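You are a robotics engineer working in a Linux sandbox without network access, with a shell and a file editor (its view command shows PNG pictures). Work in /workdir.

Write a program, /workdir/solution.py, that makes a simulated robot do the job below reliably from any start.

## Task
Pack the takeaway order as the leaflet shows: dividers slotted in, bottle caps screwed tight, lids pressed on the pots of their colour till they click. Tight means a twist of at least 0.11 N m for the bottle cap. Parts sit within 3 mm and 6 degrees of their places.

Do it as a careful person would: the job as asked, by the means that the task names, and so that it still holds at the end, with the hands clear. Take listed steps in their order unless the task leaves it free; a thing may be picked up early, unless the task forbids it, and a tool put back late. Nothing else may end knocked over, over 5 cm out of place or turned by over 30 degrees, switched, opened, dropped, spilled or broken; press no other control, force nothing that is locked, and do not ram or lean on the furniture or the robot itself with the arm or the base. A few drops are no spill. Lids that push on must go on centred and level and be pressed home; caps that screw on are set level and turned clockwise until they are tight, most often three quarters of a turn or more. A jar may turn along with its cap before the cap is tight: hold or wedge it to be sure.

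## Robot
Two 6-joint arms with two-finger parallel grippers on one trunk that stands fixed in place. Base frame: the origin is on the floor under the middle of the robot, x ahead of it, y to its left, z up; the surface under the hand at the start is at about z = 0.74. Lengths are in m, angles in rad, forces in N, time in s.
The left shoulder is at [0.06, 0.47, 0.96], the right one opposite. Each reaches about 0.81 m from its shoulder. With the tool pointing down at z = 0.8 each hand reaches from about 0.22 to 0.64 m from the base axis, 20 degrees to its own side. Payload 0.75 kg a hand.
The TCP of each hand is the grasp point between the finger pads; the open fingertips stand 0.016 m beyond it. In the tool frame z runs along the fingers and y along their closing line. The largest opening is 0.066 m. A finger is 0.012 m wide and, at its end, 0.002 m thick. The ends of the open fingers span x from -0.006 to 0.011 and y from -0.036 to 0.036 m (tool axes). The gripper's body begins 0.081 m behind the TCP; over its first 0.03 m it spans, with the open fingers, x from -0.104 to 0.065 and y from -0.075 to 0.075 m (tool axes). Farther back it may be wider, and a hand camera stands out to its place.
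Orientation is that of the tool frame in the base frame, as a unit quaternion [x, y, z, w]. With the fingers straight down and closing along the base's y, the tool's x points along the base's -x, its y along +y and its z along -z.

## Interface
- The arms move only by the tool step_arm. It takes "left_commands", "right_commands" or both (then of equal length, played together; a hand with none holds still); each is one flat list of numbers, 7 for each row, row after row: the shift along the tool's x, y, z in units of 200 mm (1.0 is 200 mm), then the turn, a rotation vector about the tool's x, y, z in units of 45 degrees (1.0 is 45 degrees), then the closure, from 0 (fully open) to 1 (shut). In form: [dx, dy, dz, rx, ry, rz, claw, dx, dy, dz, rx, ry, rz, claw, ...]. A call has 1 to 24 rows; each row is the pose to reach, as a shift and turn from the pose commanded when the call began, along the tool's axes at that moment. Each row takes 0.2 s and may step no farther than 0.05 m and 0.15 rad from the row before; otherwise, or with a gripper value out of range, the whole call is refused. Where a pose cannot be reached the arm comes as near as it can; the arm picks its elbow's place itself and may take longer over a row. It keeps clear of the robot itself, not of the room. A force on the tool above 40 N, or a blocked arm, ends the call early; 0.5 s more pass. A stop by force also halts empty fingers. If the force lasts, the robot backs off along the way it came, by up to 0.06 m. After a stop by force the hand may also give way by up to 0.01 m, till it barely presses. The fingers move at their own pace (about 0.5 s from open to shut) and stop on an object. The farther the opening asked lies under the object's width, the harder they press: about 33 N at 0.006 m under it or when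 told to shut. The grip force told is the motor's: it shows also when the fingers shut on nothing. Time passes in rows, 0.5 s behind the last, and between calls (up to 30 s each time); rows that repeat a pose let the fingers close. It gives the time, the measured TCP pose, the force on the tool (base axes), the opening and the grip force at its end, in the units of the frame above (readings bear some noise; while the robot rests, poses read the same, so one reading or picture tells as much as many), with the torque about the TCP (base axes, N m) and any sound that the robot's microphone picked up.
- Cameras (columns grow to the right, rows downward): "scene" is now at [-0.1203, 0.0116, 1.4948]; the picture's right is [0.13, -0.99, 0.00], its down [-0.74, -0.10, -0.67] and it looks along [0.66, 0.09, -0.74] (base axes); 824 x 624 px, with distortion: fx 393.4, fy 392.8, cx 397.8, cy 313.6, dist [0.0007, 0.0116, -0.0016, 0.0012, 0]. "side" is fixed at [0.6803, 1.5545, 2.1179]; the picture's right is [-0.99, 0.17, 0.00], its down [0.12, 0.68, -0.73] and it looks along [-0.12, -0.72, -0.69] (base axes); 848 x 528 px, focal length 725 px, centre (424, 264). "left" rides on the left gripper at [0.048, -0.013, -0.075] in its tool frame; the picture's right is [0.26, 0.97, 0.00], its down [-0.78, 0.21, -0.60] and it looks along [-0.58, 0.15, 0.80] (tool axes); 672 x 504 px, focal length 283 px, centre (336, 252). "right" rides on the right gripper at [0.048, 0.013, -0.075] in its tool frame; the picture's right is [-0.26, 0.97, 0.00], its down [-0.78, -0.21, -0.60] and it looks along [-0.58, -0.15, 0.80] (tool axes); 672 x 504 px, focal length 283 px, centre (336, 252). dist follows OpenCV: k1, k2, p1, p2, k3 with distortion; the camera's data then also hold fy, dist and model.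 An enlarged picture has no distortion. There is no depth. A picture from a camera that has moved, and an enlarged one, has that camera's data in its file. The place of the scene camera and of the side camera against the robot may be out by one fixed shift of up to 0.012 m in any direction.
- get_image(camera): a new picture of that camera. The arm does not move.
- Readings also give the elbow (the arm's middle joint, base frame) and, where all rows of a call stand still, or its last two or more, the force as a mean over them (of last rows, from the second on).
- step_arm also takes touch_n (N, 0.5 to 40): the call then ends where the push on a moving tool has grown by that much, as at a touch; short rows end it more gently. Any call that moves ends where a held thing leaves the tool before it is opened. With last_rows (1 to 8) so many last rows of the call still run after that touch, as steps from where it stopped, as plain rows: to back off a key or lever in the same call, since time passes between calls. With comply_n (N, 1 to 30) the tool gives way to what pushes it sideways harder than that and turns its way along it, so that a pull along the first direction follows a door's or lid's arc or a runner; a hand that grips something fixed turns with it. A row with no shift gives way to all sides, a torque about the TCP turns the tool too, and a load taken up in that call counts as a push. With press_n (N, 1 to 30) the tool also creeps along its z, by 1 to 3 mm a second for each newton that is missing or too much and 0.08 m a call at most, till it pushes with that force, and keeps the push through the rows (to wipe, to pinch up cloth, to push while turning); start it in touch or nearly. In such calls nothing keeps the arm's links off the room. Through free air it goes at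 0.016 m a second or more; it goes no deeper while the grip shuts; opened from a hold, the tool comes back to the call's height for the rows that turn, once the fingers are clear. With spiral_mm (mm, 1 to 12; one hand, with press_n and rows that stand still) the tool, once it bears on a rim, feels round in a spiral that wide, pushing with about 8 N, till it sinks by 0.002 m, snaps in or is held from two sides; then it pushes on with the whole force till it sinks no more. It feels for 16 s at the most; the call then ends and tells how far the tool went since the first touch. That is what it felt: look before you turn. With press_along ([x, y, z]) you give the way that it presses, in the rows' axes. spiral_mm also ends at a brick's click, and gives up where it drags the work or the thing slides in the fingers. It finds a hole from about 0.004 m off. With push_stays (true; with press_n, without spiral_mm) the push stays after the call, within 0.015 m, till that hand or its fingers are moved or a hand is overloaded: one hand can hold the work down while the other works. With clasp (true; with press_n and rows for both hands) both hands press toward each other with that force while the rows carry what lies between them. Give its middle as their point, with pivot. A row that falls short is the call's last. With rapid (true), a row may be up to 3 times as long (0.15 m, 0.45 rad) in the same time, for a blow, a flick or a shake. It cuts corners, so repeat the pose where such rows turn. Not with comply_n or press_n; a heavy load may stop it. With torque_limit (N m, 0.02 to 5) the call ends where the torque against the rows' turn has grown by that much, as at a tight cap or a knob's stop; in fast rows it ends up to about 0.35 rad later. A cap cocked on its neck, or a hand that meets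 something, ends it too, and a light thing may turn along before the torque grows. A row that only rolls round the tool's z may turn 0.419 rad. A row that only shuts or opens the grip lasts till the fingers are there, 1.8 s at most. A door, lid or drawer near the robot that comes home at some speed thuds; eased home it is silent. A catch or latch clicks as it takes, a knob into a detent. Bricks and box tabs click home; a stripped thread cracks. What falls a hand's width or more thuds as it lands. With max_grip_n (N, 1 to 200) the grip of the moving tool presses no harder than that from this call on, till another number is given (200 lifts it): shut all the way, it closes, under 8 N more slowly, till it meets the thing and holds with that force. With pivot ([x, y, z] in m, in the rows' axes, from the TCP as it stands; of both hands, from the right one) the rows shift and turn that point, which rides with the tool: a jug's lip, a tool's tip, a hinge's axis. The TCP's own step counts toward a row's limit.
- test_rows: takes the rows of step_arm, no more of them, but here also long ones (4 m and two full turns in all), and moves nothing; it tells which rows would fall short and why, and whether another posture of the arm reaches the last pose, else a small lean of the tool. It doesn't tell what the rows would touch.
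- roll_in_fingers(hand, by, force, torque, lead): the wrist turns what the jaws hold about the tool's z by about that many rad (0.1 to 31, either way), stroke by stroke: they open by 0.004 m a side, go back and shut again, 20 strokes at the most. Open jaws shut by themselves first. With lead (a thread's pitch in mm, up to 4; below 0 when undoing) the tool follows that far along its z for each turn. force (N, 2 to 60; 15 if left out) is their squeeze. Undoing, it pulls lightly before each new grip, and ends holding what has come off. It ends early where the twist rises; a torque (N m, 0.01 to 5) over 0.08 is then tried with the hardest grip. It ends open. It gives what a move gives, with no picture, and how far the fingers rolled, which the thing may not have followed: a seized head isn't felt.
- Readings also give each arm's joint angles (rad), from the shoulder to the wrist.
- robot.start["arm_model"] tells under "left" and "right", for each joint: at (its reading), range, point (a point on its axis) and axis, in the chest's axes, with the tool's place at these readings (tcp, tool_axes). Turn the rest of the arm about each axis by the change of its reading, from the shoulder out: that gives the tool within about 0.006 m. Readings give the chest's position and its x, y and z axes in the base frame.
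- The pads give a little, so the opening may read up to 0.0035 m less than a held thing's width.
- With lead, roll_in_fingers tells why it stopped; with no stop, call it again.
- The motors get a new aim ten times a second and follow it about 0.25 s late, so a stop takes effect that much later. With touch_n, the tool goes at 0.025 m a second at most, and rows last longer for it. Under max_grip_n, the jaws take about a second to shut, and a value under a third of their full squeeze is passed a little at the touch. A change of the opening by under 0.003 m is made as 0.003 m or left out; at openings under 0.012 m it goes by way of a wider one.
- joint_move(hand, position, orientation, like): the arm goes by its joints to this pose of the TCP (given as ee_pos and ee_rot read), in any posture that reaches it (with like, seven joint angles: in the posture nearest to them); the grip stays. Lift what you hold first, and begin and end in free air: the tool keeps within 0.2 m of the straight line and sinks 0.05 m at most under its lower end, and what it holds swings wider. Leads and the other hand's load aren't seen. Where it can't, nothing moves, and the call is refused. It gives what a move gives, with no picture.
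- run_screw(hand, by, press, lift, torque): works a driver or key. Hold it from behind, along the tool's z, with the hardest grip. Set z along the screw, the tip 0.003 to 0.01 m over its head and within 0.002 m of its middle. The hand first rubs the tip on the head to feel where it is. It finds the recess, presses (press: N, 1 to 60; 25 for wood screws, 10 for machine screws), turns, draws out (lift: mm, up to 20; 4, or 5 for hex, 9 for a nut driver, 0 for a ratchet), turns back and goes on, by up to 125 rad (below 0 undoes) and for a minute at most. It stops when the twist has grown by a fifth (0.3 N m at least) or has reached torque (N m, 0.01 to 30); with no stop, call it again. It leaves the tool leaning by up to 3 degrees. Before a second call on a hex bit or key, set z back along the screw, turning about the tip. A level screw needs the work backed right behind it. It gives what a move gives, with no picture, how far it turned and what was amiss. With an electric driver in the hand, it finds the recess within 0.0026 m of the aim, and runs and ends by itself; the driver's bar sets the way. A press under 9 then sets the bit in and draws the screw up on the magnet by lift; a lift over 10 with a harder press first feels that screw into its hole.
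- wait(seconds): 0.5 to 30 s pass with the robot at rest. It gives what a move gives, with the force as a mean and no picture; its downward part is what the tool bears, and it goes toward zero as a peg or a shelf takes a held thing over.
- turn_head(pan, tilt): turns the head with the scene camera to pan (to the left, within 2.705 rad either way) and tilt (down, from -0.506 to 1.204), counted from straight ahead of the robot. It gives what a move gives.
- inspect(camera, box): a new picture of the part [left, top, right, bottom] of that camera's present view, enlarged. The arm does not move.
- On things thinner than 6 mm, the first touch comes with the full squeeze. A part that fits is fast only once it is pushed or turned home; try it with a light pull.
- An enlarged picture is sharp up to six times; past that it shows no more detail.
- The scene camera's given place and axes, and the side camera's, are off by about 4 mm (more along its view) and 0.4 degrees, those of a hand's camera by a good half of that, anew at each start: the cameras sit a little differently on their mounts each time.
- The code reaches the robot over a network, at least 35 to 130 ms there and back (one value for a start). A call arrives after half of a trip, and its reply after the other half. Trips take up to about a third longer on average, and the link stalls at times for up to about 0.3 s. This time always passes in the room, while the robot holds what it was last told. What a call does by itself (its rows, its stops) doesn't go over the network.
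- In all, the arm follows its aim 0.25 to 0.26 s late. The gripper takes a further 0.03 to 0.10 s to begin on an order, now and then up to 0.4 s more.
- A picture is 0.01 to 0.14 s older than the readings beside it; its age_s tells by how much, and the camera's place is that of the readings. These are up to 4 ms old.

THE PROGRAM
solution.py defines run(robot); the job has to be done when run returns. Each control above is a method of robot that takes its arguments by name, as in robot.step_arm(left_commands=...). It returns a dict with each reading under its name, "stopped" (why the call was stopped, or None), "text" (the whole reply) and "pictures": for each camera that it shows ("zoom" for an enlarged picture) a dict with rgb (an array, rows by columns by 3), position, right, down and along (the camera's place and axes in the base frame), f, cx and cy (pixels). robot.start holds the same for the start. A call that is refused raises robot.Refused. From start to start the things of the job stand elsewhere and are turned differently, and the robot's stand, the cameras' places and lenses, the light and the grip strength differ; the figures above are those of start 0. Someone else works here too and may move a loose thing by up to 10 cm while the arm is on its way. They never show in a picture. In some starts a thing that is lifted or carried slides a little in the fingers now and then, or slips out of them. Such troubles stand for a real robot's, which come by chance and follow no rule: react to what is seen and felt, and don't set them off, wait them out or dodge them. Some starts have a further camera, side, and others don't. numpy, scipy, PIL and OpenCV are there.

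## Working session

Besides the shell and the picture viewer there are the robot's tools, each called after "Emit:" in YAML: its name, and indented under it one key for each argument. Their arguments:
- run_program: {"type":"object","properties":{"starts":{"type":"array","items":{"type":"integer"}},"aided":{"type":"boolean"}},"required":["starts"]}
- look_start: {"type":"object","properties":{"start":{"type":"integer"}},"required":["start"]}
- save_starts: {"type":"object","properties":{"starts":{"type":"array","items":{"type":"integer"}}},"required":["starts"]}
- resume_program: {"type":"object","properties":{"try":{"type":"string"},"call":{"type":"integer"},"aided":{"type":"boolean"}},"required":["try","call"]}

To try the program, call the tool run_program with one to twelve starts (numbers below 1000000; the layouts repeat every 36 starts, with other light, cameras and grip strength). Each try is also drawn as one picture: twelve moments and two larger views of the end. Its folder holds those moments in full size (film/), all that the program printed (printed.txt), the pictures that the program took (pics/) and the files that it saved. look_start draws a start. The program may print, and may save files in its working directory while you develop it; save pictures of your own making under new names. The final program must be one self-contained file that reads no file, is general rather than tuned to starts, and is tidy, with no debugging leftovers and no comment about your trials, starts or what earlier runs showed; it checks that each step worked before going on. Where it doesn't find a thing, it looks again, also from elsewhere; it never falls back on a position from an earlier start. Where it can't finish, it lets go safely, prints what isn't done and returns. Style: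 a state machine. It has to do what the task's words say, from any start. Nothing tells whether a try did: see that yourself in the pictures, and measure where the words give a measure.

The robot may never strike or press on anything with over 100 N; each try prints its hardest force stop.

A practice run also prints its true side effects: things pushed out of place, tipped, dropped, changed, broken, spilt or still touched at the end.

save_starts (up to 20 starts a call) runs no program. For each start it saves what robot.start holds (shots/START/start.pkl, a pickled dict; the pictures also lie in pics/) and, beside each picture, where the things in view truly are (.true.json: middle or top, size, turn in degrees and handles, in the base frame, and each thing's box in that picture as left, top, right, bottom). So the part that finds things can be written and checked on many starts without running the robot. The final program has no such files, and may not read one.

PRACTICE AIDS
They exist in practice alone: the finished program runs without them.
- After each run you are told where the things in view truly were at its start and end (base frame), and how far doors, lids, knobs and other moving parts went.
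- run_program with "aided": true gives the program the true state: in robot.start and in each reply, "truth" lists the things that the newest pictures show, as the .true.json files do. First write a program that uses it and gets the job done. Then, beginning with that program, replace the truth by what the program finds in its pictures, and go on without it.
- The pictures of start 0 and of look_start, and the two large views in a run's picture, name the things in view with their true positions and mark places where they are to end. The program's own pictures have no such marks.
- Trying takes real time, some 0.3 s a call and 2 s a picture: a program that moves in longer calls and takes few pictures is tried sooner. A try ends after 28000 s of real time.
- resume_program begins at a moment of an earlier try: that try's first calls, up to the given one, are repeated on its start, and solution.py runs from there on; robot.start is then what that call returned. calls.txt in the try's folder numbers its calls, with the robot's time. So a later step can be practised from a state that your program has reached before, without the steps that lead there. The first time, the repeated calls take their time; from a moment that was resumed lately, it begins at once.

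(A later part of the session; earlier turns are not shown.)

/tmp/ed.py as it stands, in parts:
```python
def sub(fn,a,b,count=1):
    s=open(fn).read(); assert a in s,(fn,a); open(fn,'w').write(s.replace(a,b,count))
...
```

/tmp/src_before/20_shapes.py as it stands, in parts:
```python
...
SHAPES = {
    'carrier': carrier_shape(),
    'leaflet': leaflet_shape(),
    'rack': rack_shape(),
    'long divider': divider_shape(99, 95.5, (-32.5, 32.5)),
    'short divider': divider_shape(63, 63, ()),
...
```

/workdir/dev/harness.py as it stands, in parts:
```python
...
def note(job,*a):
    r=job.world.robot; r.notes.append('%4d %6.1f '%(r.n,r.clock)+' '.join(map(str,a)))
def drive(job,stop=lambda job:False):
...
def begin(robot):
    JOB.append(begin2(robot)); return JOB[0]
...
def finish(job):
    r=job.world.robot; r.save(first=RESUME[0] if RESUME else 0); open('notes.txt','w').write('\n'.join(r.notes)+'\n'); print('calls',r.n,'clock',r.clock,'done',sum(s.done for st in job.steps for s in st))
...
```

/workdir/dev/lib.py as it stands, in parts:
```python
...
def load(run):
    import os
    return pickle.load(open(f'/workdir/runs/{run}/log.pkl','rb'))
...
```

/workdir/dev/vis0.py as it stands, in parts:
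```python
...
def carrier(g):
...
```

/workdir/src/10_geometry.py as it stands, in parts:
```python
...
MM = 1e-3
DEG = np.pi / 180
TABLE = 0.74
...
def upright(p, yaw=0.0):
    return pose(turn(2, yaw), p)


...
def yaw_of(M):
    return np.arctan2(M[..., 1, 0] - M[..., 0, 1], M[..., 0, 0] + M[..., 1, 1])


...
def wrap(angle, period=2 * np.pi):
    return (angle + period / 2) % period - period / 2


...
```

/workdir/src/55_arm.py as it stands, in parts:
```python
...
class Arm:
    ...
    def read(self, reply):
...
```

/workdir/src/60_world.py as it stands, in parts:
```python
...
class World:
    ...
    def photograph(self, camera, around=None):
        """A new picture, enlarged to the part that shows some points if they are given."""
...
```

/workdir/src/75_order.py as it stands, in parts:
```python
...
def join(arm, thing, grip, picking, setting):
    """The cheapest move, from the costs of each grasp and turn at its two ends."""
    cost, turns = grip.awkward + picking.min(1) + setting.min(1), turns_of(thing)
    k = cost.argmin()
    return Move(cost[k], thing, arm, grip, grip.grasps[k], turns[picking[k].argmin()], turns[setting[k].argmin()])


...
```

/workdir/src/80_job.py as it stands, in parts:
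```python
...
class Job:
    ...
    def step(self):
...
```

```bash
cd /workdir && cat src/30_vision.py src/40_kinematics.py src/50_belief.py
```

```text
# ------------------------------------------------------------------------------------------------------ vision

class View:
    """A picture, with its colours scaled so that the table is a neutral grey of 128."""

    def __init__(self, picture, grey):
        self.f, self.centre = picture['f'], np.array([picture['cx'], picture['cy']])
        self.size = np.array(picture['rgb'].shape[1::-1])
        self.rgb = cv2.GaussianBlur(picture['rgb'].astype(np.float32), (0, 0), 0.7) * np.float32(128 / grey)
        self.channels = {}

    def project(self, X):
        return self.centre + self.f * X[..., :2] / np.maximum(X[..., 2:], 1e-3)

    def contains(self, pixels, border=3):
        return np.all((pixels > border) & (pixels < self.size - border), -1)

    def look_up(self, image, X):
        """An image's values where points in the camera's frame show; zero for those out of view."""
        pixels = self.project(X)
        x, y = np.moveaxis(np.clip(pixels, 0, self.size - 1).astype(int), -1, 0)
        return image[y, x] * (self.contains(pixels, 0) & (X[..., 2] > 0.01))

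    def channel(self, which):
        if which not in self.channels:
            r, g, b = cv2.split(self.rgb)
            self.channels[which] = {LIGHT: lambda: (r + g + b) / 3, DARK: lambda: (r + g + b) / -3,
                                    WARM: lambda: 1.5 * r - 0.5 * b, BLUE: lambda: b - r,
                                    RED: lambda: r - g - np.abs(g - b), GREEN: lambda: 1.5 * (g - r),
                                    YELLOW: lambda: 1.5 * np.minimum(r, g) - 0.5 * r - b,
                                    ANY: lambda: self.rgb}[which]()
        return self.channels[which]

    def shows(self, colour, scale):
        """Where the picture has a colour; `scale` is roughly how many pixels a metre covers."""
        rgb = cv2.GaussianBlur(self.rgb, (0, 0), 4 * MM * scale) if colour == 'toast' else self.rgb
        r, g, b = cv2.split(rgb / (rgb.max(2, keepdims=True) + 10))
        light, blue = rgb.max(2), b - r > 0.3
        from_blue = cv2.distanceTransform(np.uint8(~blue), cv2.DIST_L2, 3) / scale
        if colour == 'rack':
            return cv2.distanceTransform(np.uint8(from_blue < 0.022), cv2.DIST_L2, 3) / scale > 0.02
        return {'blue': blue,
                'table': (np.abs(r - g) < 0.05) & (np.abs(g - b) < 0.05) & (light > 90) & (light < 150),
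                'bottle': blue | (from_blue < 0.06) & (light > 140) & (np.abs(r - b) < 0.3),
                'red': (r - g > 0.42) & (np.abs(g - b) < 0.22),
                'yellow': (g - b > 0.42) & (r > g),
                'green': (g - r > 0.1) & (g - b > 0.15),
                'card': (r - g > 0.1) & (r - g < 0.5) & (g - b > 0.1) & (g - b < 0.45),
                'toast': ((r - g > 0.06) & (light > 115) | (r - b > 0.05) & (light > 190)) & (r - g < 0.5) & (g - b < 0.14),
                'paper': (light > 165) | (np.maximum(np.abs(r - g), np.abs(g - b)) > 0.15)}[colour]

    def covered(self, bodies, margin):
        """The pixels that some bodies, each with its pose in the camera's frame, take up."""
        mask = np.zeros(self.size[::-1], np.uint8)
        for body, M in bodies:
            for part in body.parts:
                seen = clip_to_front(carry(M, part))
                if len(seen):
                    outline = cv2.convexHull(np.clip(self.project(seen), -3e4, 3e4).astype(np.int32))
                    cv2.fillConvexPoly(mask, outline, 1)
        return cv2.dilate(mask, np.ones((2 * margin + 1,) * 2, np.uint8)) > 0

    def slopes(self, channel, pixels, normals, reach):
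        """Offsets along the normals, and how steeply the channel rises there."""
        s = np.arange(-np.ceil(reach) - 1, np.ceil(reach) + 1.01, 0.5)
        across = normals[:, None, ::-1] * [1, -1]
        spots = pixels[:, None] + s[:, None] * normals[:, None]
        profile = sum(sample(self.channel(channel), spots + k * across) for k in (-1.2, 0, 1.2)) / 3
        slope = profile[:, 2:] - profile[:, :-2]
        return s[1:-1], norm(slope, axis=2) / 1.7 if channel == ANY else slope

    def edge_maps(self, channel, low, high, slack):
        """For each of eight directions, how well an edge shows within `slack` pixels, in a part of the picture."""
        part = self.channel(channel)[low[1]:high[1], low[0]:high[0]]
        gx, gy = cv2.Sobel(part, -1, 1, 0) / 8, cv2.Sobel(part, -1, 0, 1) / 8
        disc = cv2.getStructuringElement(cv2.MORPH_ELLIPSE, (2 * slack + 1,) * 2)
        maps = []
        for a in np.arange(8) * np.pi / 4:
            c, s = np.float32(np.cos(a)), np.float32(np.sin(a))
            along, across = c * gx + s * gy, s * gx - c * gy
            if channel == ANY:
                along, across = norm(along, axis=2) / 1.7, norm(across, axis=2) / 1.7
            strength = np.clip((along - np.abs(across) - 1.5) / 8, 0, 1)
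            maps.append(cv2.blur(cv2.dilate(strength, disc), (slack | 1,) * 2))
        return np.array(maps)


def clip_to_front(X, near=15 * MM):
    """Points that span the part of a convex set that lies in front of a camera."""
    front, back = X[X[:, 2] >= near], X[X[:, 2] < near]
    a, b = front[:, None], back[None]
    cuts = a + (b - a) * (near - a[..., 2:]) / (b[..., 2:] - a[..., 2:])
    return np.concatenate([front, cuts.reshape(-1, 3)])


def sample(image, pixels):
    spots = (pixels - 0.5).astype(np.float32)
    return cv2.remap(image, spots[..., 0], spots[..., 1], cv2.INTER_LINEAR, borderMode=cv2.BORDER_REPLICATE)


def outline_samples(view, M, points, bands):
    """Edge samples on the outline that a convex set of points has, seen from the camera."""
    seen = carry(M, points)
    if seen[:, 2].min() < 5 * MM:
        return np.zeros((0, 10))
    pixels = view.project(seen)
    order = cv2.convexHull(pixels.astype(np.float32), returnPoints=False)[:, 0]
    order = np.r_[order, order[0]]
    run = np.r_[0, np.cumsum(norm(np.diff(pixels[order], axis=0), axis=1))]
    count = int(np.clip(run[-1] / 3, 24, 130))
    at = (np.arange(count) + 0.5) * run[-1] / count
    k = np.searchsorted(run, at) - 1
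    a, b = points[order[k]], points[order[k + 1]]
    X = a + ((at - run[k]) / (run[k + 1] - run[k]))[:, None] * (b - a)
    rows = np.c_[X, (b - a) / norm(b - a, axis=1)[:, None], points.mean(0) - X, np.full(count, -1)]
    for low, high, channel in bands:
        rows[(X[:, 2] >= low * MM) & (X[:, 2] <= high * MM), 9] = channel
    return rows[rows[:, 9] >= 0]


def visible_samples(view, shape, M, screens):
    """The edge samples of a shape that should show in a view, when its pose in the camera's frame is M."""
    rows = [outline_samples(view, M, points, bands) for points, bands in shape.outlines]
    rows = np.concatenate(rows + ([] if shape.edges is None else [shape.edges]))
    seen = carry(M, rows[:, :3])
    keep = (seen[:, 2] > 20 * MM) & view.contains(view.project(seen))
    keep[keep] = ~shape.body.hides(inv(M)[:3, 3], rows[keep, :3])
    for body, to_body, alike, neighbour in screens:
        if keep.any():
            to_body = to_body if neighbour is None else neighbour @ inv(M)
            keep[keep] = ~body.hides(to_body[:3, 3], carry(to_body, seen[keep]), alike)
    return rows[keep]


class Edges:
    """The edge samples of a rigid group of shapes, each given with its place in the group and its screens."""

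    def __init__(self, view, group, M):
        rows = []
        for shape, place, screens in group:
            own = visible_samples(view, shape, M @ place, screens)
            R = place[:3, :3].T
            rows.append(np.c_[carry(place, own[:, :3]), own[:, 3:6] @ R, own[:, 6:9] @ R, own[:, 9]])
        rows = np.concatenate(rows)
        seen = carry(M, rows[:, :3])
        self.points, self.channels, self.pixels = rows[:, :3], rows[:, 9].astype(int), view.project(seen)
        lens = np.zeros((len(rows), 2, 3))
        lens[:, 0, 0] = lens[:, 1, 1] = view.f
        lens[:, :, 2] = view.centre - self.pixels
        moves = lens @ M[:3, :3] / seen[:, 2, None, None]
        self.flow = np.concatenate([moves, np.cross(self.points[:, None], moves)], 2)
        tangent, inward = (np.einsum('nij,nj->ni', moves, rows[:, k:k + 3]) for k in (3, 6))
        normals = tangent[:, ::-1] * [1, -1] / (norm(tangent, axis=1)[:, None] + 1e-9)
        self.normals = normals * np.where((normals * inward).sum(1) < 0, -1, 1)[:, None]
        self.rates = np.einsum('ni,nij->nj', self.normals, self.flow)

    def __len__(self):
        return len(self.points)

    def spread(self, cov):
        """How many pixels the samples may be off, for a given covariance of the pose."""
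        return np.sqrt(np.percentile(np.einsum('nij,jk,nik->n', self.flow, cov, self.flow), 80))

    def offsets(self, view, reach):
        """How far along its normal each sample finds its edge in the picture; NaN where it finds none."""
        found = np.full(len(self), np.nan)
        for channel in np.unique(self.channels):
            mine = np.flatnonzero(self.channels == channel)
            s, slope = view.slopes(channel, self.pixels[mine], self.normals[mine], reach)
            before, here, after = slope[:, :-2], slope[:, 1:-1], slope[:, 2:]
            peaks = (here >= before) & (here > after) & (here > 4)
            merit = peaks * np.sqrt(np.clip(here, 0, 40)) * np.exp(-0.7 * (s[1:-1] / reach) ** 2)
            best = np.arange(len(mine)), merit.argmax(1)
            a, b, c = before[best], here[best], after[best]
            fine = s[1:-1][best[1]] + 0.25 * (a - c) / np.minimum(a - 2 * b + c, -1e-6)
            found[mine] = np.where(peaks[best], fine, np.nan)
        return found


@dataclass
class Fit:
    twist: np.ndarray           # from the expected pose to the fitted one
    weight: np.ndarray          # information that the picture holds on the twist
    pull: np.ndarray            # weight times the twist that the picture alone would give
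    expected: int               # edge samples that should show
    matched: int                # those of them that do
    surprise: float             # squared Mahalanobis length of the twist

    @property
    def share(self):
        return self.matched / max(self.expected, 1)

    @property
    def good(self):
        return self.share > 0.55 and self.matched >= 12 and self.surprise < 30

    @property
    def merit(self):
        return self.matched / (self.expected + 10) - 0.004 * self.surprise

    def damped(self, floor):
        """Weight and pull, if the fit is trusted no further than the standard deviations of the floor."""
        damping = inv(np.eye(6) + self.weight * floor ** 2)
        return damping @ self.weight, damping @ self.pull

    def evidence(self, floor, cov):
        """The fit's log likelihood under some uncertainty of the expected pose, but for a constant."""
        weight, pull = self.damped(floor)
        spread = np.eye(6) + cov @ weight
        return (pull @ np.linalg.solve(spread, cov @ pull) - np.linalg.slogdet(spread)[1]) / 2


def guess_twists(view, edges, M, cov, rng):
    """A few poses within the uncertainty at which the picture shows many of the shape's edges, and their slack."""
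    spread = edges.spread(cov)
    slack = int(np.clip(spread / 4, 2, 7))
    pick = np.unique(np.linspace(0, len(edges) - 1, 150).astype(int))
    points, channels = edges.points[pick], edges.channels[pick]
    bins = np.round(np.arctan2(*edges.normals[pick].T[::-1]) / (np.pi / 4)).astype(int) % 8
    low = np.maximum(edges.pixels.min(0) - 4 * spread - 12, 0).astype(int)
    high = np.minimum(edges.pixels.max(0) + 4 * spread + 12, view.size).astype(int)
    maps = {c: view.edge_maps(c, low, high, slack) for c in np.unique(channels)}
    root, precision = np.linalg.cholesky(cov), inv(cov)

    def rate(twists):
        pixels = view.project(carry(M @ from_twist(twists), points))
        inside = np.all((pixels >= low) & (pixels < high), -1)
        x, y = np.moveaxis(np.clip(pixels - low, 0, high - low - 1).astype(int), -1, 0)
        total = sum((m[bins[channels == c], y[:, channels == c], x[:, channels == c]] * inside[:, channels == c]).sum(1)
                    for c, m in maps.items())
        return total / len(pick) - 0.004 * np.einsum('ni,ij,nj->n', twists, precision, twists)

    twists = 1.3 * rng.standard_normal((int(np.clip(12 * spread ** 2, 200, 2500)), 6)) @ root.T
    for scale in (0.3, 0.12):
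        best = twists[np.argsort(-rate(twists))[:25]]
        twists = np.r_[best, np.repeat(best, 16, 0) + scale * rng.standard_normal((400, 6)) @ root.T]
    guesses = []
    for twist in twists[np.argsort(-rate(twists))]:
        if all(np.abs(edges.rates @ (twist - other)).mean() > slack for other in guesses):
            guesses.append(twist)
        if len(guesses) == 3:
            break
    return guesses, slack


def refine(view, group, M, cov, twist, reach):
    """Robust least squares on the edges, with an unknown common bias of the edges as a seventh value."""
    prior = np.zeros((7, 7))
    prior[:6, :6], prior[6, 6] = inv(cov), 1 / 0.3 ** 2
    reaches = [r for r in (reach, reach / 2) if r > 2.2] + [2.0, 1.5]
    for reach in reaches:
        edges = Edges(view, group, M @ from_twist(twist))
        offsets = edges.offsets(view, reach)
        ok = np.isfinite(offsets)
        if ok.sum() < 8:
            return Fit(twist, np.zeros((6, 6)), np.zeros(6), len(edges), 0, 0.0)
        J, offsets = np.c_[edges.rates, edges.channels != ANY][ok], offsets[ok]
        step = np.zeros(7)
        for scale in np.array([0.8, 0.5, 0.35, 0.3]) * reach:
            w = min(1, 50 / ok.sum()) / (0.3 * reach) ** 2 / (1 + ((offsets - J @ step) / scale) ** 2) ** 2
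            H, g = J.T * w @ J, J.T * w @ offsets
            step = np.linalg.solve(H + prior, g - prior[:, :6] @ twist)
        start, twist = twist, to_twist(from_twist(twist) @ from_twist(step[:6]))
    share = H[:6, 6] / (H[6, 6] + prior[6, 6])
    weight = H[:6, :6] - np.outer(share, H[6, :6])
    return Fit(twist, weight, g[:6] - share * g[6] + weight @ start, len(edges),
               int((np.abs(offsets - J @ step) < 0.9).sum()), twist @ prior[:6, :6] @ twist)


def fit_group(view, group, M, cov, rng):
    """Fits a group near its expected pose M in the camera's frame. None if too little of it should show."""
    edges = Edges(view, group, M)
    if len(edges) < 16:
        return None
    if len(group) == 1 and group[0][0].round:
        cov = cov * np.outer(*[[1, 1, 1, 1, 1, 0]] * 2)
    cov = cov + np.diag([0.1 * MM] * 3 + [0.05 * DEG] * 3) ** 2
    spread = edges.spread(cov)
    fits = [refine(view, group, M, cov, np.zeros(6), min(1 + 1.5 * spread, 8))]
    if spread > 1.2 and fits[0].share < (0.8 if spread < 6 else 0.92):
        guesses, slack = guess_twists(view, edges, M, cov, rng)
        fits += [refine(view, group, M, cov, guess, 1.5 * slack + 1) for guess in guesses]
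    return max(fits, key=lambda fit: fit.merit)


def colour_match(view, shape, poses, verdict):
    """For poses in the camera's frame, the shares of a shape's probes that speak for and against it."""
    votes = view.look_up(verdict, carry(poses, shape.probes))
    spills = 0 if shape.halo is None else (view.look_up(verdict, carry(poses, shape.halo)) > 0).mean(-1)
    return (votes > 0).mean(-1), (votes < 0).mean(-1) + spills


# -------------------------------------------------------------------------------------------------- kinematics

SIDES = {'left': 1, 'right': -1}
UPPER_ARM = np.array([0.06, 0.0, 0.3])
FOREARM = 0.3
HAND = 0.2
REACH = 0.592           # of the wrist's centre from the shoulder
OPENING = 66 * MM
JOINT_LOW = np.array([-3.0, -1.75, 0.56, -2.9, 0.25, -2.9])
JOINT_HIGH = np.array([3.0, 1.17, 2.9, 2.9, 2.1, 2.9])
WRIST_TO_TOOL = np.array([[0, 0, 1], [0, 1, 0], [-1, 0, 0.0]])
CAMERA_MOUNTS = {'left': [0.0479, -0.0126, -0.0755, -0.5432, -0.4187, 1.2648],
                 'right': [0.0479, 0.0128, -0.0757, -0.4477, -0.5833, 1.7590]}

# One finger, from its tip's inner face outwards, and the rest of the hand, in the tool's frame.
FINGERTIP = np.array([[-1.4, 0, 16], [8.6, 0, 16], [8.6, 1.6, 16], [-1.4, 1.6, 16], [-22.1, 5.6, -42],
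                      [15.6, 5.3, -42], [20.1, 27.4, -42], [-23.5, 27.4, -42]]) * MM
KNUCKLE = np.concatenate([FINGERTIP[4:], box((-28, 31), (6.5, 29), (-52, -59)), box((-24, 24), (7, 30), (-82, -83))])
PALM = (box((-30, 28), (-76, 76), (-81, -104)), box((-42, 42), (-20, 20), (-92, -106)),
        box((-26, 26), (-26, 26), (-104, -215)), box((-116, -58), (-23, 23), (-84, -142)),
        box((-60, -20), (-14, 14), (-108, -142)))
FINGER_SHAPES = {s: Shape(Body(FINGERTIP * [1, s, 1]), 'dark', ((FINGERTIP * [1, s, 1], ((-30, 20, DARK),)),))
                 for s in (1, -1)}
FINGER_BODIES = {s: Body(FINGERTIP * [1, s, 1], KNUCKLE * [1, s, 1]) for s in (1, -1)}
LENS_HOUSING = box((-11, 11), (-11, 11), (-25, -3))
FOREARM_BODY = Body(box((-30, 200), (-22, 22), (-22, 22)), box((200, 320), (-34, 34), (-30, 30)))
PLATFORM = Body(box((-300, 177), (-625, 625), (740, 835)),
                *[rings([(70, 830), (70, 990)], 12) + [0.06, 0.47 * s, 0] for s in (1, -1)])
UPPER_ARM_BODY = Body(box((-25, 25), (-30, 30), (-30, 300)), box((-25, 90), (-40, 40), (240, 330)))


def shoulder(side):
    return np.array([0.06, 0.47 * side, 0.96])


def link_poses(side, q):
    """Poses of upper arm, forearm and tool, and the joints' axes and points on them, from the shoulder."""
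    R1 = turn(2, -side * q[0]) @ turn(1, q[1])
    R2 = R1 @ turn(1, q[2] - np.pi / 2)
    R3 = R2 @ turn(0, -side * q[3])
    R5 = R3 @ turn(1, q[4]) @ turn(0, -side * q[5])
    p0, elbow = np.zeros(3), R1 @ UPPER_ARM
    wrist = elbow + FOREARM * R2[:, 0]
    axes = np.array([[0, 0, -side], R1[:, 1], R1[:, 1], -side * R2[:, 0], R3[:, 1], -side * R5[:, 0]])
    tool = pose(R5 @ WRIST_TO_TOOL, wrist + HAND * R5[:, 0])
    return pose(R1, p0), pose(R3, elbow), tool, axes, np.array([p0, p0, elbow, wrist, wrist, wrist])


def forward(side, q):
    return link_poses(side, q)[2]


def inverse(side, tools):
    """Joint angles, elbow up and wrist bent down, for a tool pose or a stack of them."""
    w = tools[..., :3, 3] - HAND * tools[..., :3, 2]
    upper, kink = norm(UPPER_ARM), np.arctan2(UPPER_ARM[0], UPPER_ARM[2])
    bend = np.arccos(np.clip(((w ** 2).sum(-1) - upper ** 2 - FOREARM ** 2) / (2 * upper * FOREARM), -1, 1))
    heading = np.arctan2(w[..., 1], w[..., 0])
    q1 = (np.arctan2(np.hypot(w[..., 0], w[..., 1]), w[..., 2]) - kink
          - np.arctan2(FOREARM * np.sin(bend), upper + FOREARM * np.cos(bend)))
    forearm = turn(2, heading) @ turn(1, q1 + bend + kink - np.pi / 2)
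    M = np.swapaxes(forearm, -1, -2) @ tools[..., :3, :3] @ WRIST_TO_TOOL.T
    return np.stack([-side * heading, q1, bend + kink, -side * np.arctan2(M[..., 1, 0], -M[..., 2, 0]),
                     np.arccos(np.clip(M[..., 0, 0], -1, 1)), -side * np.arctan2(M[..., 0, 1], M[..., 0, 2])], -1)


def pointing(heading, lean):
    """A tool that points down, leaning towards the heading, and closes along a level line."""
    return turn(2, heading) @ turn(1, -np.asarray(lean)) @ np.diag([-1.0, 1.0, -1.0])


def heading_of(tool):
    return np.arctan2(-tool[..., 0, 1], tool[..., 1, 1])


# ------------------------------------------------------------------------------------------------------ belief

def sigmas(across, up, tilt, yaw):
    """Standard deviations of a twist, from millimetres and degrees."""
    return np.array([across * MM, across * MM, up * MM, tilt * DEG, tilt * DEG, yaw * DEG])


class Filter:
    """Error-state Kalman filter over blocks of six values."""

    def __init__(self):
        self.cov = np.zeros((0, 0))
        self.blocks = []

    def add(self, block, sigma):
        block.span = slice(len(self.cov), len(self.cov) + 6)
        self.blocks.append(block)
        self.cov = np.pad(self.cov, (0, 6))
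        self.loosen(block, sigma)

    def loosen(self, block, sigma, keep=1.0):
        """Adds uncertainty to a block, of which only the share `keep` is remembered."""
        self.cov[block.span] *= keep
        self.cov[:, block.span] *= keep
        self.cov[block.span, block.span] += np.diag(np.square(sigma))

    def update(self, A, weight, pull):
        cross = self.cov @ A.T
        gain = cross @ inv(np.eye(6) + weight @ A @ cross)
        self.cov -= gain @ weight @ cross.T
        self.cov = (self.cov + self.cov.T) / 2
        change = gain @ pull
        for block in self.blocks:
            block.nudge(change[block.span])


class JointError:
    """By how much an arm's joints truly stand beyond their readings."""

    def __init__(self, belief, sigma):
        self.value = np.zeros(6)
        belief.add(self, sigma)

    def nudge(self, change):
        self.value = self.value + change


class Frame:
    """An uncertain pose, in the base frame or in that of a parent that carries it."""

    def __init__(self, belief, local, sigma, parent=None):
        self.belief, self.local, self.parent = belief, local, parent
        belief.add(self, sigma)

    def nudge(self, change):
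        self.local = self.local @ from_twist(change)

    @property
    def pose(self):
        return self.local if self.parent is None else self.parent.pose @ self.local

    @property
    def position(self):
        return self.pose[:3, 3]

    def sensitivity(self):
        """How the filter's values move this frame, as twists in the base frame."""
        J = np.zeros((6, len(self.belief.cov))) if self.parent is None else self.parent.sensitivity()
        J[:, self.span] = adjoint(self.pose)
        return J

    def sensitivity_from(self, other):
        """How they move it against another frame, as twists in its own frame."""
        return adjoint(inv(self.pose)) @ (self.sensitivity() - (0 if other is None else other.sensitivity()))

    def doubt(self, other):
        A = self.sensitivity_from(other)
        return A @ self.belief.cov @ A.T

    def attach(self, parent):
        """Hands the frame over to another parent without moving it."""
        A, cov = self.sensitivity_from(parent), self.belief.cov
        cov[self.span] = A @ cov
        cov[:, self.span] = cov @ A.T
        self.local, self.parent = (self.pose if parent is None else inv(parent.pose) @ self.pose), parent

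    def reset(self, parent, local, sigma):
        self.parent, self.local = parent, local
        self.belief.loosen(self, sigma, 0.0)

    def loosen(self, sigma):
        self.belief.loosen(self, sigma)

    @property
    def carried_by(self):
        return self.parent.carried_by if isinstance(self.parent, Frame) else self.parent


class Thing(Frame):
    def __init__(self, belief, kind):
        super().__init__(belief, np.eye(4), sigmas(1, 1, 1, 1))
        self.kind, self.shape = kind, SHAPES[kind]
        self.found = False          # whether its pose on its parent can be trusted
        self.slot = None            # its place in the carrier, once it is there
        self.origin = None          # its parent and its pose on that before it was last picked up
        self.fit = None             # how it showed in the latest picture that should have shown it

    @property
    def known(self):
        return self.found and (not isinstance(self.parent, Thing) or self.parent.known)

    @property
    def root(self):
        return self.parent.root if isinstance(self.parent, Thing) else self

    def rides_on(self, other):
        return self.parent is other or isinstance(self.parent, Thing) and self.parent.rides_on(other)


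class Camera(Frame):
    def __init__(self, belief, name, local, sigma, parent=None):
        super().__init__(belief, local, sigma, parent)
        self.name = name
        self.lens = self.grey = None
```

```bash
cd /workdir && cat dev/harness.py dev/x_run.py dev/plan.py dev/resume.py dev/show.py dev/calls.py dev/lib.py dev/truth.py dev/build.sh; cat /tmp/ed.py; ls; ls runs | tail -5
```

```text
# ---- development harness
import pickle, time, io, base64, zlib, traceback
np.set_printoptions(precision=4, suppress=True, linewidth=200)
RESUME=None
class Recorder:
    def __init__(s, robot):
        s.robot=robot; s.start=robot.start; s.Refused=robot.Refused; s.log=[('start',{},s.pack(robot.start))]; s.truth=robot.start.get('truth'); s.n=0; s.spent=0; s.marks=[]; s.looks=[]; s.notes=[]; s.clock=robot.start.get('clock',0)
    def pack(s,r):
        r=dict(r)
        if r.get('pictures'): r['pictures']={k:{**p,'rgb':cv2.imencode('.png',p['rgb'],[cv2.IMWRITE_PNG_COMPRESSION,1])[1].tobytes()} for k,p in r['pictures'].items()}
        return r
    def __getattr__(s,name):
        f=getattr(s.robot,name)
        def call(**kw):
            t=time.time(); r=f(**kw); s.spent+=time.time()-t; s.n+=1; s.log.append((name,kw,s.pack(r))); s.clock=r.get('clock',s.clock); s.last=r
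            if 'truth' in r: s.truth=r['truth']
            return r
        return call
    def save(s,**extra):
        pickle.dump(dict(log=s.log,marks=s.marks,looks=s.looks,notes=s.notes,**extra),open('log.pkl','wb'))
def all_grips(): return {**GRIPS,**{k:v for k,v in globals().items() if isinstance(v,Grip)}}
def freeze(job):
    names={id(v):('shape',k) for k,v in SHAPES.items()}; names.update({id(v):('grip',k) for k,v in all_grips().items()})
    class P(pickle.Pickler):
        def persistent_id(s,o):
            if o is job.world.robot: return ('robot',0)
            if isinstance(o,type) and globals().get(o.__name__) is o and o.__module__==Job.__module__: return ('class',o.__name__)
            if isinstance(o,State): return ('state',o.name)
            if isinstance(o,Purpose): return ('purpose',o.name)
            return names.get(id(o))
    f=io.BytesIO(); P(f,2).dump(job); return zlib.compress(f.getvalue(),1)
def thaw(data,robot):
    class U(pickle.Unpickler):
        def persistent_load(s,p): return {'robot':lambda k:robot,'shape':SHAPES.get,'class':globals().get,'state':lambda k:State[k],'purpose':lambda k:Purpose[k],'grip':all_grips().get}[p[0]](p[1])
    return U(io.BytesIO(zlib.decompress(data))).load()
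def note(job,*a):
    r=job.world.robot; r.notes.append('%4d %6.1f '%(r.n,r.clock)+' '.join(map(str,a)))
def drive(job,stop=lambda job:False):
    r=job.world.robot
    try:
        while job.state is not State.DONE and not stop(job):
            r.marks.append((r.n,job.state.name,freeze(job)))
            m=job.move; st=job.state
            job.step()
            m=job.move
            if m and m.thing:
                t=m.thing; extra=''
                if st is State.CHOOSE and m.grasp is not None: extra='%s %s span %.0f cost %.1f lean %.0f off %.0f %s'%(m.purpose.name,m.arm.name,m.span/DEG,m.cost,lean_of(m.grasp@pose(turn(0,np.pi)))/DEG,carry(m.grasp,PAD)[0]/MM,'' if m.slot else 'RELAY')
                elif st is State.GRIP: extra='open %.1f inhand %s'%(m.arm.opening/MM,(to_twist(m.grasp@t.local)/np.repeat([MM,DEG],3)).round(1))
                elif st.name in('CARRY','SET','CHECK','SCREW','PRESS'):
                    e=to_twist(inv(m.target)@t.pose)/np.repeat([MM,DEG],3); extra='err %s'%e.round(1)
                if t.fit and st is not State.CHOOSE: extra+=' fit %d/%d'%(t.fit.matched,t.fit.expected)
                note(job,st.name,t.kind,extra)
            else: note(job,st.name)
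    except Exception: print(traceback.format_exc()[-1500:])
    r.marks.append((r.n,job.state.name,freeze(job)))
JOB=[]; _look=World.look
def logged_look(w,camera,around=None,**kw):
    if JOB: w.robot.looks.append((w.robot.n+1,camera.name,around,kw,freeze(JOB[0])))
    return _look(w,camera,around,**kw)
World.look=logged_look
def begin(robot):
    JOB.append(begin2(robot)); return JOB[0]
def begin2(robot):
    robot=Recorder(robot)
    if RESUME:
        robot.n=RESUME[0]; return thaw(base64.b64decode(RESUME[1]),robot)
    return Job(robot)
def finish(job):
    r=job.world.robot; r.save(first=RESUME[0] if RESUME else 0); open('notes.txt','w').write('\n'.join(r.notes)+'\n'); print('calls',r.n,'clock',r.clock,'done',sum(s.done for st in job.steps for s in st))
import re
def tell(job,what,M,push,pic=True):
    w=job.world; r=w.robot.last; a=push.arm; pic=pic and w.robot.truth is not None
    if pic: w.photograph(w.scene,carry(job.move.thing.pose,box((-50,50),(-50,50),(-110,40))))
    T=sorted([t for t in w.robot.truth if 'div' not in t['name'] and norm(np.array(t['centre'][:2])-M[:2,3])<.02],key=lambda t:t['centre'][2]) if pic else []
    note(job,'   ',what,'d',((a.pose@push.frame-job.move.thing.pose)[:3,3]/MM).round(1),'F',a.force.round(),'Tz %.2f'%a.torque[2],(r['stopped'] or '')[:18],
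         'b %s y%.0f t%.0f z%.0f t%.0f rel %.0f'%((np.array(T[0]['centre'])*1e3).astype(int),T[0]['yaw'],T[0]['tilt'],T[1]['centre'][2]*1e3,T[1]['tilt'],(T[1]['yaw']-T[0]['yaw'])%360) if len(T)==2 else '',*[l[:90] for l in r['text'].split('\n') if not re.match('left|right|chest|head|clock|stopped',l)])
def run(robot):
    job=begin(robot); drive(job,lambda j: j.world.robot.n>globals().get('STOP',1e9)); finish(job)
"""plan.py N...: plans whole jobs offline with ideal moves."""
exec(open('/workdir/dev/lib.py').read())
exec(open('/workdir/dev/truth.py').read())
class Fake:
    def __init__(s,n): s.start=pickle.load(open(f'/workdir/shots/{n}/start.pkl','rb')); s.n=0; s.notes=[]; s.clock=0
def setup(n):
    import os
    job=Job(Fake(n)); w=job.world; fn=f'/tmp/lay{n}.pkl'
    if not os.path.exists(fn):
        w.photograph=lambda c,a=None: w.robot.start['pictures'][c.name]
        for c in (w.scene,w.arms[0].camera,w.arms[1].camera): w.look(c)
        seen={t.kind:t.pose for t in w.things if t.known and t.kind in('rack','leaflet','green lid','yellow lid')}
        pickle.dump(seen,open(fn,'wb')); job=Job(Fake(n)); w=job.world
    seen=pickle.load(open(fn,'rb'))
    for t in w.things: t.found=False; t.parent=None
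    seed(w,truth(n))
    for t in w.things:
        if not t.known and t.kind in seen: t.reset(None,upright([*seen[t.kind][:2,3],TABLE],yaw_of(seen[t.kind])),ON_TABLE); t.found=True
    for t in w.things[3:]:
        if not t.known:
            sp=Planner(w).free_spots(t); sp=sp[norm(sp[:,:2,3]-[.06,-.47],axis=1)<.7]; t.reset(None,sp[w.rng.integers(len(sp))],ON_TABLE); t.found=True
    return job
FAIL=[]
def play(job,limit=60):
    w=job.world; out=[]
    job.follow=lambda arm,joints: (job.parked.discard(arm),setattr(arm,'reading',joints[-1]))
    def travel(a,goal):
        load=carry(a.held.local,a.held.shape.skin) if a.held else np.zeros((0,3))
        p=find_path(a,goal,load,w.obstacles()+job.other(a).bodies()); job.parked.discard(a)
        if p is None: out.append('!'); FAIL.append((a.name,a.reading,goal))
        elif norm((p[-1]-goal)[:2,3])>.012 or norm((p[0]-a.pose)[:2,3])>.012: out.append('~%.0f/%.0f'%(norm((p[0]-a.pose)[:2,3])/MM,norm((p[-1]-goal)[:2,3])/MM))
        a.reading=a.joints_for(goal)
    job.travel=travel
    for a in w.arms: job.park(a)
    job.arrange(); job.reviewed=True
    for _ in range(limit):
        try:
            st=job.choose()
            if st not in(State.APPROACH,State.CARRY): break
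        except Trouble as e: out.append('[%s]'%e); continue
        m=job.move; a=m.arm; g=m.grip; o=job.other(a); n0=len(out)
        lean=lean_of(m.grasp@pose(turn(0,np.pi)))/DEG
        name='%s%s:%s%.0f%s%s'%(m.thing.kind[:2],m.thing.kind[-1] if 'pot' in m.thing.kind or 'lid' in m.thing.kind else '',a.name[0],m.cost,'@%.0f'%lean if lean>1 else '','' if m.slot else 'R' if m.purpose is Purpose.BRING else m.purpose.name+'%.0f'%(carry(m.grasp,PAD)[0]/MM))
        if st is State.APPROACH:
            if not o.held: job.park(o)
            a.opening=(g.width+g.spare)*MM; travel(a,shift(z=g.rise)@m.source@m.grasp)
        if m.purpose is Purpose.SCREW:
            m.slot.fast=True; name='T'+name[2:]+'/%.0f'%(m.span/DEG); a.reading=a.joints_for(shift(z=g.rise)@m.source@spin(-m.span)@m.grasp)
        elif m.purpose is Purpose.PRESS: m.slot.fast=True; name='P'+name[3:]
        else:
            if st is State.APPROACH:
                a.reading=a.joints_for(shift(z=0 if o.held else .03)@m.source@m.grasp); a.opening=g.width*MM
                m.thing.reset(a,inv(m.grasp),ON_TABLE); a.held=m.thing
                if o.held: o.held=None; o.reading=o.joints_for(shift(z=g.rise)@o.pose); job.park(o); name+='H%.0f'%(carry(m.grasp,PAD)[0]/MM)
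            if m.purpose is Purpose.TIP:
                job.look_over=lambda v:0; job.align(m)
            else:
                travel(a,shift(z=job.gates()[:,0].max(initial=0)+.01)@m.target@m.grasp); a.reading=a.joints_for(m.target@m.grasp)
                if m.purpose is not Purpose.OFFER:
                    job.seat(); a.held=None; a.reading=a.joints_for(shift(z=g.rise)@m.target@m.grasp); a.opening=(g.width+g.slack)*MM
        if m.cost>(12 if m.purpose is Purpose.PRESS else 8) or not m.slot or len(out)>n0 or 'H' in name or '-v' in sys.argv: out.append(name)
    for a in w.arms: job.park(a)
    return out
if sys.argv[0].endswith('plan.py'):
    for n in [int(x) for x in sys.argv[1:] if x[0]!='-']:
        t0=time.time(); job=setup(n); FAIL.clear(); out=play(job)
        print(n,'%.0fs'%(time.time()-t0),' '.join(out),flush=True); pickle.dump(FAIL,open(f'/tmp/fail{n}.pkl','wb'))
"""resume.py RUN CALL [STATE]: writes /tmp/resume.py with the job as it was after that call."""
import sys,pickle,base64
D=pickle.load(open(f'/workdir/runs/{sys.argv[1]}/log.pkl','rb')); n=int(sys.argv[2])
m=[m for m in D['marks'] if m[0]==n and (len(sys.argv)<4 or m[1]==sys.argv[3])][0]
open('/tmp/resume.py','w').write('RESUME=(%d,%r)\n'%(n,base64.b64encode(m[2]).decode())); print(m[1],len(m[2]))
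exec(open('/workdir/dev/lib.py').read())
a=[x for x in sys.argv[2:] if x[0]!='-']; o=[x for x in sys.argv[2:] if x[0]=='-']
if not a: print([(l[0],l[1][0]) for l in load(sys.argv[1])['looks']])
else: show(sys.argv[1],list(map(int,a)),2 if '-2' in o else 1,raw='-r' in o)
"""calls.py RUN A B: readings of the calls A..B, in mm."""
exec(open('/workdir/dev/lib.py').read())
D=load(sys.argv[1]); a,b=int(sys.argv[2]),int(sys.argv[3]); prev=None
for n in range(a,b+1):
    if n-D['first']>=len(D['log']): break
    m,k,r=D['log'][n-D['first']]
    if 'left_ee_pos' not in r: print(n,m,k['camera']); continue
    s='left' if 'left_commands' in k or k.get('hand')=='left' else 'right'; c=np.reshape(k.get(s+'_commands',[0]*7),(-1,7))
    R=Rotation.from_quat(r[s+'_ee_rot']).as_matrix()
    print(n,s[0],len(c),'cmd',(R@c[-1,:3]*200).round(1),'%.0f'%(c[-1,5]*45),'pos',(np.array(r[s+'_ee_pos'])*1000).round(1),'F',np.round(r[s+'_contact_force'],1),'Tz %.2f'%r[s+'_ft_torque'][2],'w %.1f/%.0f'%(r[s+'_grip_width']*1000,r[s+'_grip_force']),r['stopped'] or '',{x:v for x,v in k.items() if 'comm' not in x} or '',{x:v for x,v in r.items() if not re.match('left|right|chest|head|truth|pictures|text|clock|stopped',x)} or '')
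"""Loads the source modules into one namespace, plus drawing helpers."""
import re, glob, sys, pickle, json, time
from PIL import Image
for _f in sorted(glob.glob('/workdir/src/[0-9]*.py')): exec(compile(open(_f).read(),_f,'exec'))
np.set_printoptions(precision=4, suppress=True, linewidth=200)
def cam_of(pic):
    R=np.stack([pic['right'],pic['down'],pic['along']],1); u,_,v=np.linalg.svd(R)
    return pose(u@v,pic['position'])
def draw_edges(im,view,edges,k=1,col=None):
    off=edges.offsets(view,1.5) if len(edges) else []
    for p,o in zip(edges.pixels,off):
        c=col or ((0,255,0) if abs(o)<0.9 else (255,0,255))
        cv2.circle(im,(int((p[0]*k-.5)*16),int((p[1]*k-.5)*16)),int(11*max(1,k*0.7)),c,-1,cv2.LINE_AA,4)
    return im
def sheet(ims,fn='/tmp/a.png',Wd=2040):
    x=y=h=0; S=Image.new('RGB',(Wd,6000))
    for i in ims:
        if x+i.shape[1]>Wd: x=0;y+=h;h=0
        S.paste(Image.fromarray(i),(x,y)); x+=i.shape[1]+4; h=max(h,i.shape[0]+4)
    S.crop((0,0,Wd,y+h)).save(fn)
def label(im,t,y=14,c=(255,255,0)):
    cv2.putText(im,str(t),(3,y),0,0.45,(0,0,0),3); cv2.putText(im,str(t),(3,y),0,0.45,c,1); return im
def plot(series,W=1000,H=230,title='',x=None):
    im=np.full((H,W,3),255,'u1'); lo=min(np.nanmin(s) for s in series); hi=max(np.nanmax(s) for s in series)+1e-9
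    for k,s in enumerate(series):
        xs=np.arange(len(s)) if x is None else np.asarray(x); xs=(xs-xs.min())/(np.ptp(xs)+1e-9)
        p=np.c_[60+xs*(W-70),H-8-(np.asarray(s)-lo)/(hi-lo)*(H-16)].astype('i4'); c=[(200,0,0),(0,0,220),(0,150,0),(200,130,0)][k%4]
        if x is None: cv2.polylines(im,[p],False,c,1,cv2.LINE_AA)
        for u in p: cv2.circle(im,tuple(map(int,u)),2,c,-1)
    for t in np.linspace(lo,hi,5): cv2.putText(im,'%.3g'%t,(0,int(H-4-(t-lo)/(hi-lo)*(H-16))),0,0.4,(0,0,0))
    if x is not None: title+=' x %.3g..%.3g'%(np.min(x),np.max(x))
    cv2.putText(im,title,(70,14),0,0.45,(0,0,0)); return im
def unpack(r):
    r=dict(r)
    if r.get('pictures'): r['pictures']={k:{**p,'rgb':cv2.imdecode(np.frombuffer(p['rgb'],'u1'),1)} for k,p in r['pictures'].items()}
    return r
def load(run):
    import os
    return pickle.load(open(f'/workdir/runs/{run}/log.pkl','rb'))
def qread(r,name):
    side=SIDES[name]; q=np.delete(r[name+'_joint angles'],2); _,_,tool,axes,points=link_poses(side,q); J=np.cross(axes,tool[:3,3]-points).T
    return q+J.T@np.linalg.solve(J@J.T+0.01*np.eye(3),r[name+'_ee_pos']-shoulder(side)-tool[:3,3])
KIND={'takeaway carrier':'carrier','ayran bottle':'bottle','relish pot':'red pot','mustard pot':'yellow pot','herb dip pot':'green pot','wrapped toast':'toast','bottle cap':'cap','red pot lid':'red lid','green pot lid':'green lid','yellow pot lid':'yellow lid'}
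class Replay:
    """Feeds logged pictures to a World."""
    def __init__(s,run):
        s.L=load(run)['log']; s.start=unpack(s.L[0][2]); s.w=World(s); s.w.photograph=lambda c,a=None: s.pic; s.i=0
    def steps(s):
        for s.i,(m,k,r) in enumerate(s.L):
            if s.i==0: continue
            if 'left_ee_pos' in r: s.w.read(r)
            if m in('inspect','get_image'):
                s.pic=list(unpack(r)['pictures'].values())[0]; s.truth=r.get('truth')
                yield (s.w.scene if k['camera']=='scene' else s.w.arms[k['camera']=='right'].camera),(None if m=='get_image' else 1)
def overlay(w,cam,view,pic,k=1):
    im=cv2.resize(pic['rgb'],None,fx=k,fy=k,interpolation=cv2.INTER_CUBIC) if k!=1 else pic['rgb'].copy()
    for t in w.things:
        if t.known:
            e=Edges(view,w.group(cam,[t]),inv(cam.pose)@t.pose); draw_edges(im,view,e,k)
    return im
def vs_truth(w,truth):
    out=[]
    for t in truth:
        kind=KIND.get(t['name'],t['name']); c=[x for x in w.things if x.kind==kind and x.known]
        if not c: out.append((kind,None)); continue
        d=[carry(x.pose,[0,0,x.shape.size[2]/2])-t['centre'] for x in c]; j=int(np.argmin([norm(e) for e in d]))
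        out.append((kind,np.r_[d[j]*1000,0 if c[j].shape.round else wrap(yaw_of(c[j].pose)-t['yaw']*DEG,np.pi)/DEG]))
    return out
def seed(w,truth,sig=0.4):
    for t in truth:
        kind=KIND.get(t['name'],t['name']); x=[x for x in w.things if x.kind==kind and not x.known][0]
        x.reset(None,upright([*t['centre'][:2],t['foot_top_z'][0]],0 if x.shape.round else t['yaw']*DEG),sigmas(sig,0.5 if 'div' in kind else 0.1,1 if 'div' in kind else 0.1,0.3)); x.found=True
exec(compile(open('/workdir/dev/harness.py').read(),'harness','exec'))
def relook(run,n,D=None):
    """Repeats the logged look of call n with the present code."""
    D=D or load(run); _,name,around,kw,data=[l for l in D['looks'] if l[0]==n][0]
    job=thaw(data,None); w=job.world; r=unpack(D['log'][n-D['first']][2]); pic=list(r['pictures'].values())[0]
    w.photograph=lambda c,a=None: pic; cam=w.scene if name=='scene' else w.arms[name=='right'].camera
    return job,cam,around,pic,r.get('truth')
def show(run,ns,k=1,fn='/tmp/a.png',raw=False):
    D=load(run); ims=[]
    for n in ns:
        job,cam,around,pic,tr=relook(run,n,D); w=job.world; v=w.look(cam,around)
        im=cv2.resize(pic['rgb'],None,fx=k,fy=k,interpolation=cv2.INTER_CUBIC) if raw else overlay(w,cam,v,pic,k)
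        ims.append(label(im,'%d %s %s'%(n,cam.name,job.state.name)))
        print(n,' '.join('%s:%d/%d'%(t.kind[:3]+t.kind[-1],t.fit.matched,t.fit.expected) for t in w.things if t.fit),'missing',[t.kind for t in w.things if not t.known])
    sheet(ims,fn,min(2040,sum(i.shape[1]+4 for i in ims)))
import json,glob,numpy as np
def truth(s):
    th={}
    for f in glob.glob(f'/workdir/shots/{s}/pics/*.true.json'):
        for t in json.load(open(f))['things']: th[(t['name'],tuple(t['centre']))]=t
    return list(th.values())
#!/bin/bash
# build.sh [extra files]: solution.py = src + extra
cd /workdir; cat src/[0-9]*.py "$@" > solution.py; python3 -m py_compile solution.py && wc -l solution.py
def sub(fn,a,b,count=1):
    s=open(fn).read(); assert a in s,(fn,a); open(fn,'w').write(s.replace(a,b,count))
def between(fn,a,b,new):
    s=open(fn).read(); i=s.index(a); j=s.index(b,i) if b else len(s); open(fn,'w').write(s[:i]+new+s[j:])
__pycache__
dev
pics
runs
shots
solution.py
src
start0
017_start6
018_start9
019_start9
020_start6
020_start9
```

```bash
cd /workdir && ls runs; ls runs/020_start9; cat runs/020_start9/printed.txt | head -20; du -sh runs; df -h /workdir | tail -1; python3 - <<'E'
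exec(open('/workdir/dev/lib.py').read())
D=load('020_start9')
r=[x for x in D['log'] if x[2].get('truth')][-1][2]
for t in r['truth'][:4]: print(t)
E
```

```text
002_start0
003_start0
004_start0
005_start0
006_start0
006_start1
006_start2
006_start3
007_start5
008_start1
008_start12
008_start13
008_start2
008_start3
008_start4
009_start6
009_start9
010_start6
010_start9
011_start5
012_start6
012_start9
013_start5
013_start9
014_start5
014_start9
015_start9
016_start9
017_start6
018_start9
019_start9
020_start6
020_start9
calls.txt
film
film.png
log.pkl
notes.txt
pics
printed.txt
solution.py
calls 199 clock 169.0 done 3
2.1G	runs
/dev/vda        252G  3.7G   78G   5% /
{'name': 'takeaway carrier', 'centre': [0.456, 0.255, 0.757], 'size': [0.276, 0.133, 0.034], 'yaw': -177.0, 'tilt': 0, 'foot_top_z': [0.74, 0.774]}
{'name': 'long divider', 'centre': [0.339, -0.097, 0.766], 'size': [0.198, 0.003, 0.038], 'yaw': -91.0, 'tilt': 0, 'foot_top_z': [0.747, 0.785]}
{'name': 'short divider', 'centre': [0.259, -0.096, 0.766], 'size': [0.126, 0.003, 0.038], 'yaw': -91.0, 'tilt': 0, 'foot_top_z': [0.747, 0.785]}
{'name': 'short divider', 'centre': [0.299, -0.097, 0.766], 'size': [0.126, 0.003, 0.038], 'yaw': -91.0, 'tilt': 0, 'foot_top_z': [0.747, 0.785]}
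```

```bash
cd /workdir && cat >> dev/harness.py <<'E'

KIND={'takeaway carrier':'carrier','ayran bottle':'bottle','relish pot':'red pot','mustard pot':'yellow pot','herb dip pot':'green pot','wrapped toast':'toast','bottle cap':'cap','red pot lid':'red lid','green pot lid':'green lid','yellow pot lid':'yellow lid'}
def judge(job):
    """True misses at the end, in an aided run."""
    w=job.world
    if w.robot.truth is None: return
    T={}
    for cam in w.cameras:
        w.photograph(cam)
        for t in w.robot.truth: T[t['name'],tuple(t['centre'])]=t
    T=list(T.values()); c=[t for t in T if 'carrier' in t['name']][0]
    C=upright([*c['centre'][:2],TABLE],yaw_of(w.carrier.pose)+wrap(c['yaw']*DEG-yaw_of(w.carrier.pose),np.pi)); out=[]
    for s in job.slots:
        M=C@(s.below.place if s.below else np.eye(4))@s.place
        own=[t for t in T if KIND.get(t['name'],t['name'])==s.kind]
        if not own: continue
        t=min(own,key=lambda t:norm(t['centre'][:2]-M[:2,3])); d=norm(t['centre'][:2]-M[:2,3])/MM
        yaw=0 if SHAPES[s.kind].round else wrap(t['yaw']*DEG-yaw_of(M),np.pi)/DEG
        out.append('%s%.1f%s%s%s'%(s.kind[0]+s.kind[-1],d,'/y%.0f'%yaw if abs(yaw)>1.5 else '','/t%.0f'%t['tilt'] if t['tilt']>1 else '','/z%.0f'%((t['foot_top_z'][0]-M[2,3])/MM) if abs(t['foot_top_z'][0]-M[2,3])>1.2*MM else ''))
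    print('true',' '.join(out))
E
cat > dev/x_run.py <<'E'
def run(robot):
    job=begin(robot); drive(job,lambda j: j.world.robot.n>globals().get('STOP',1e9) or j.troubles>globals().get('MOST',8)); judge(job); finish(job)
E
python3 - <<'E'
exec(open('/tmp/ed.py').read())
sub('/workdir/dev/harness.py',"""            job.step()
""","""            k=job.troubles; job.step()
            if job.troubles>k: note(job,'TROUBLE')
""")
E
sed -i 's/mourn/expect_fallen/' src/80_job.py
dev/build.sh dev/harness.py dev/x_run.py
```

```text
2261 solution.py
```

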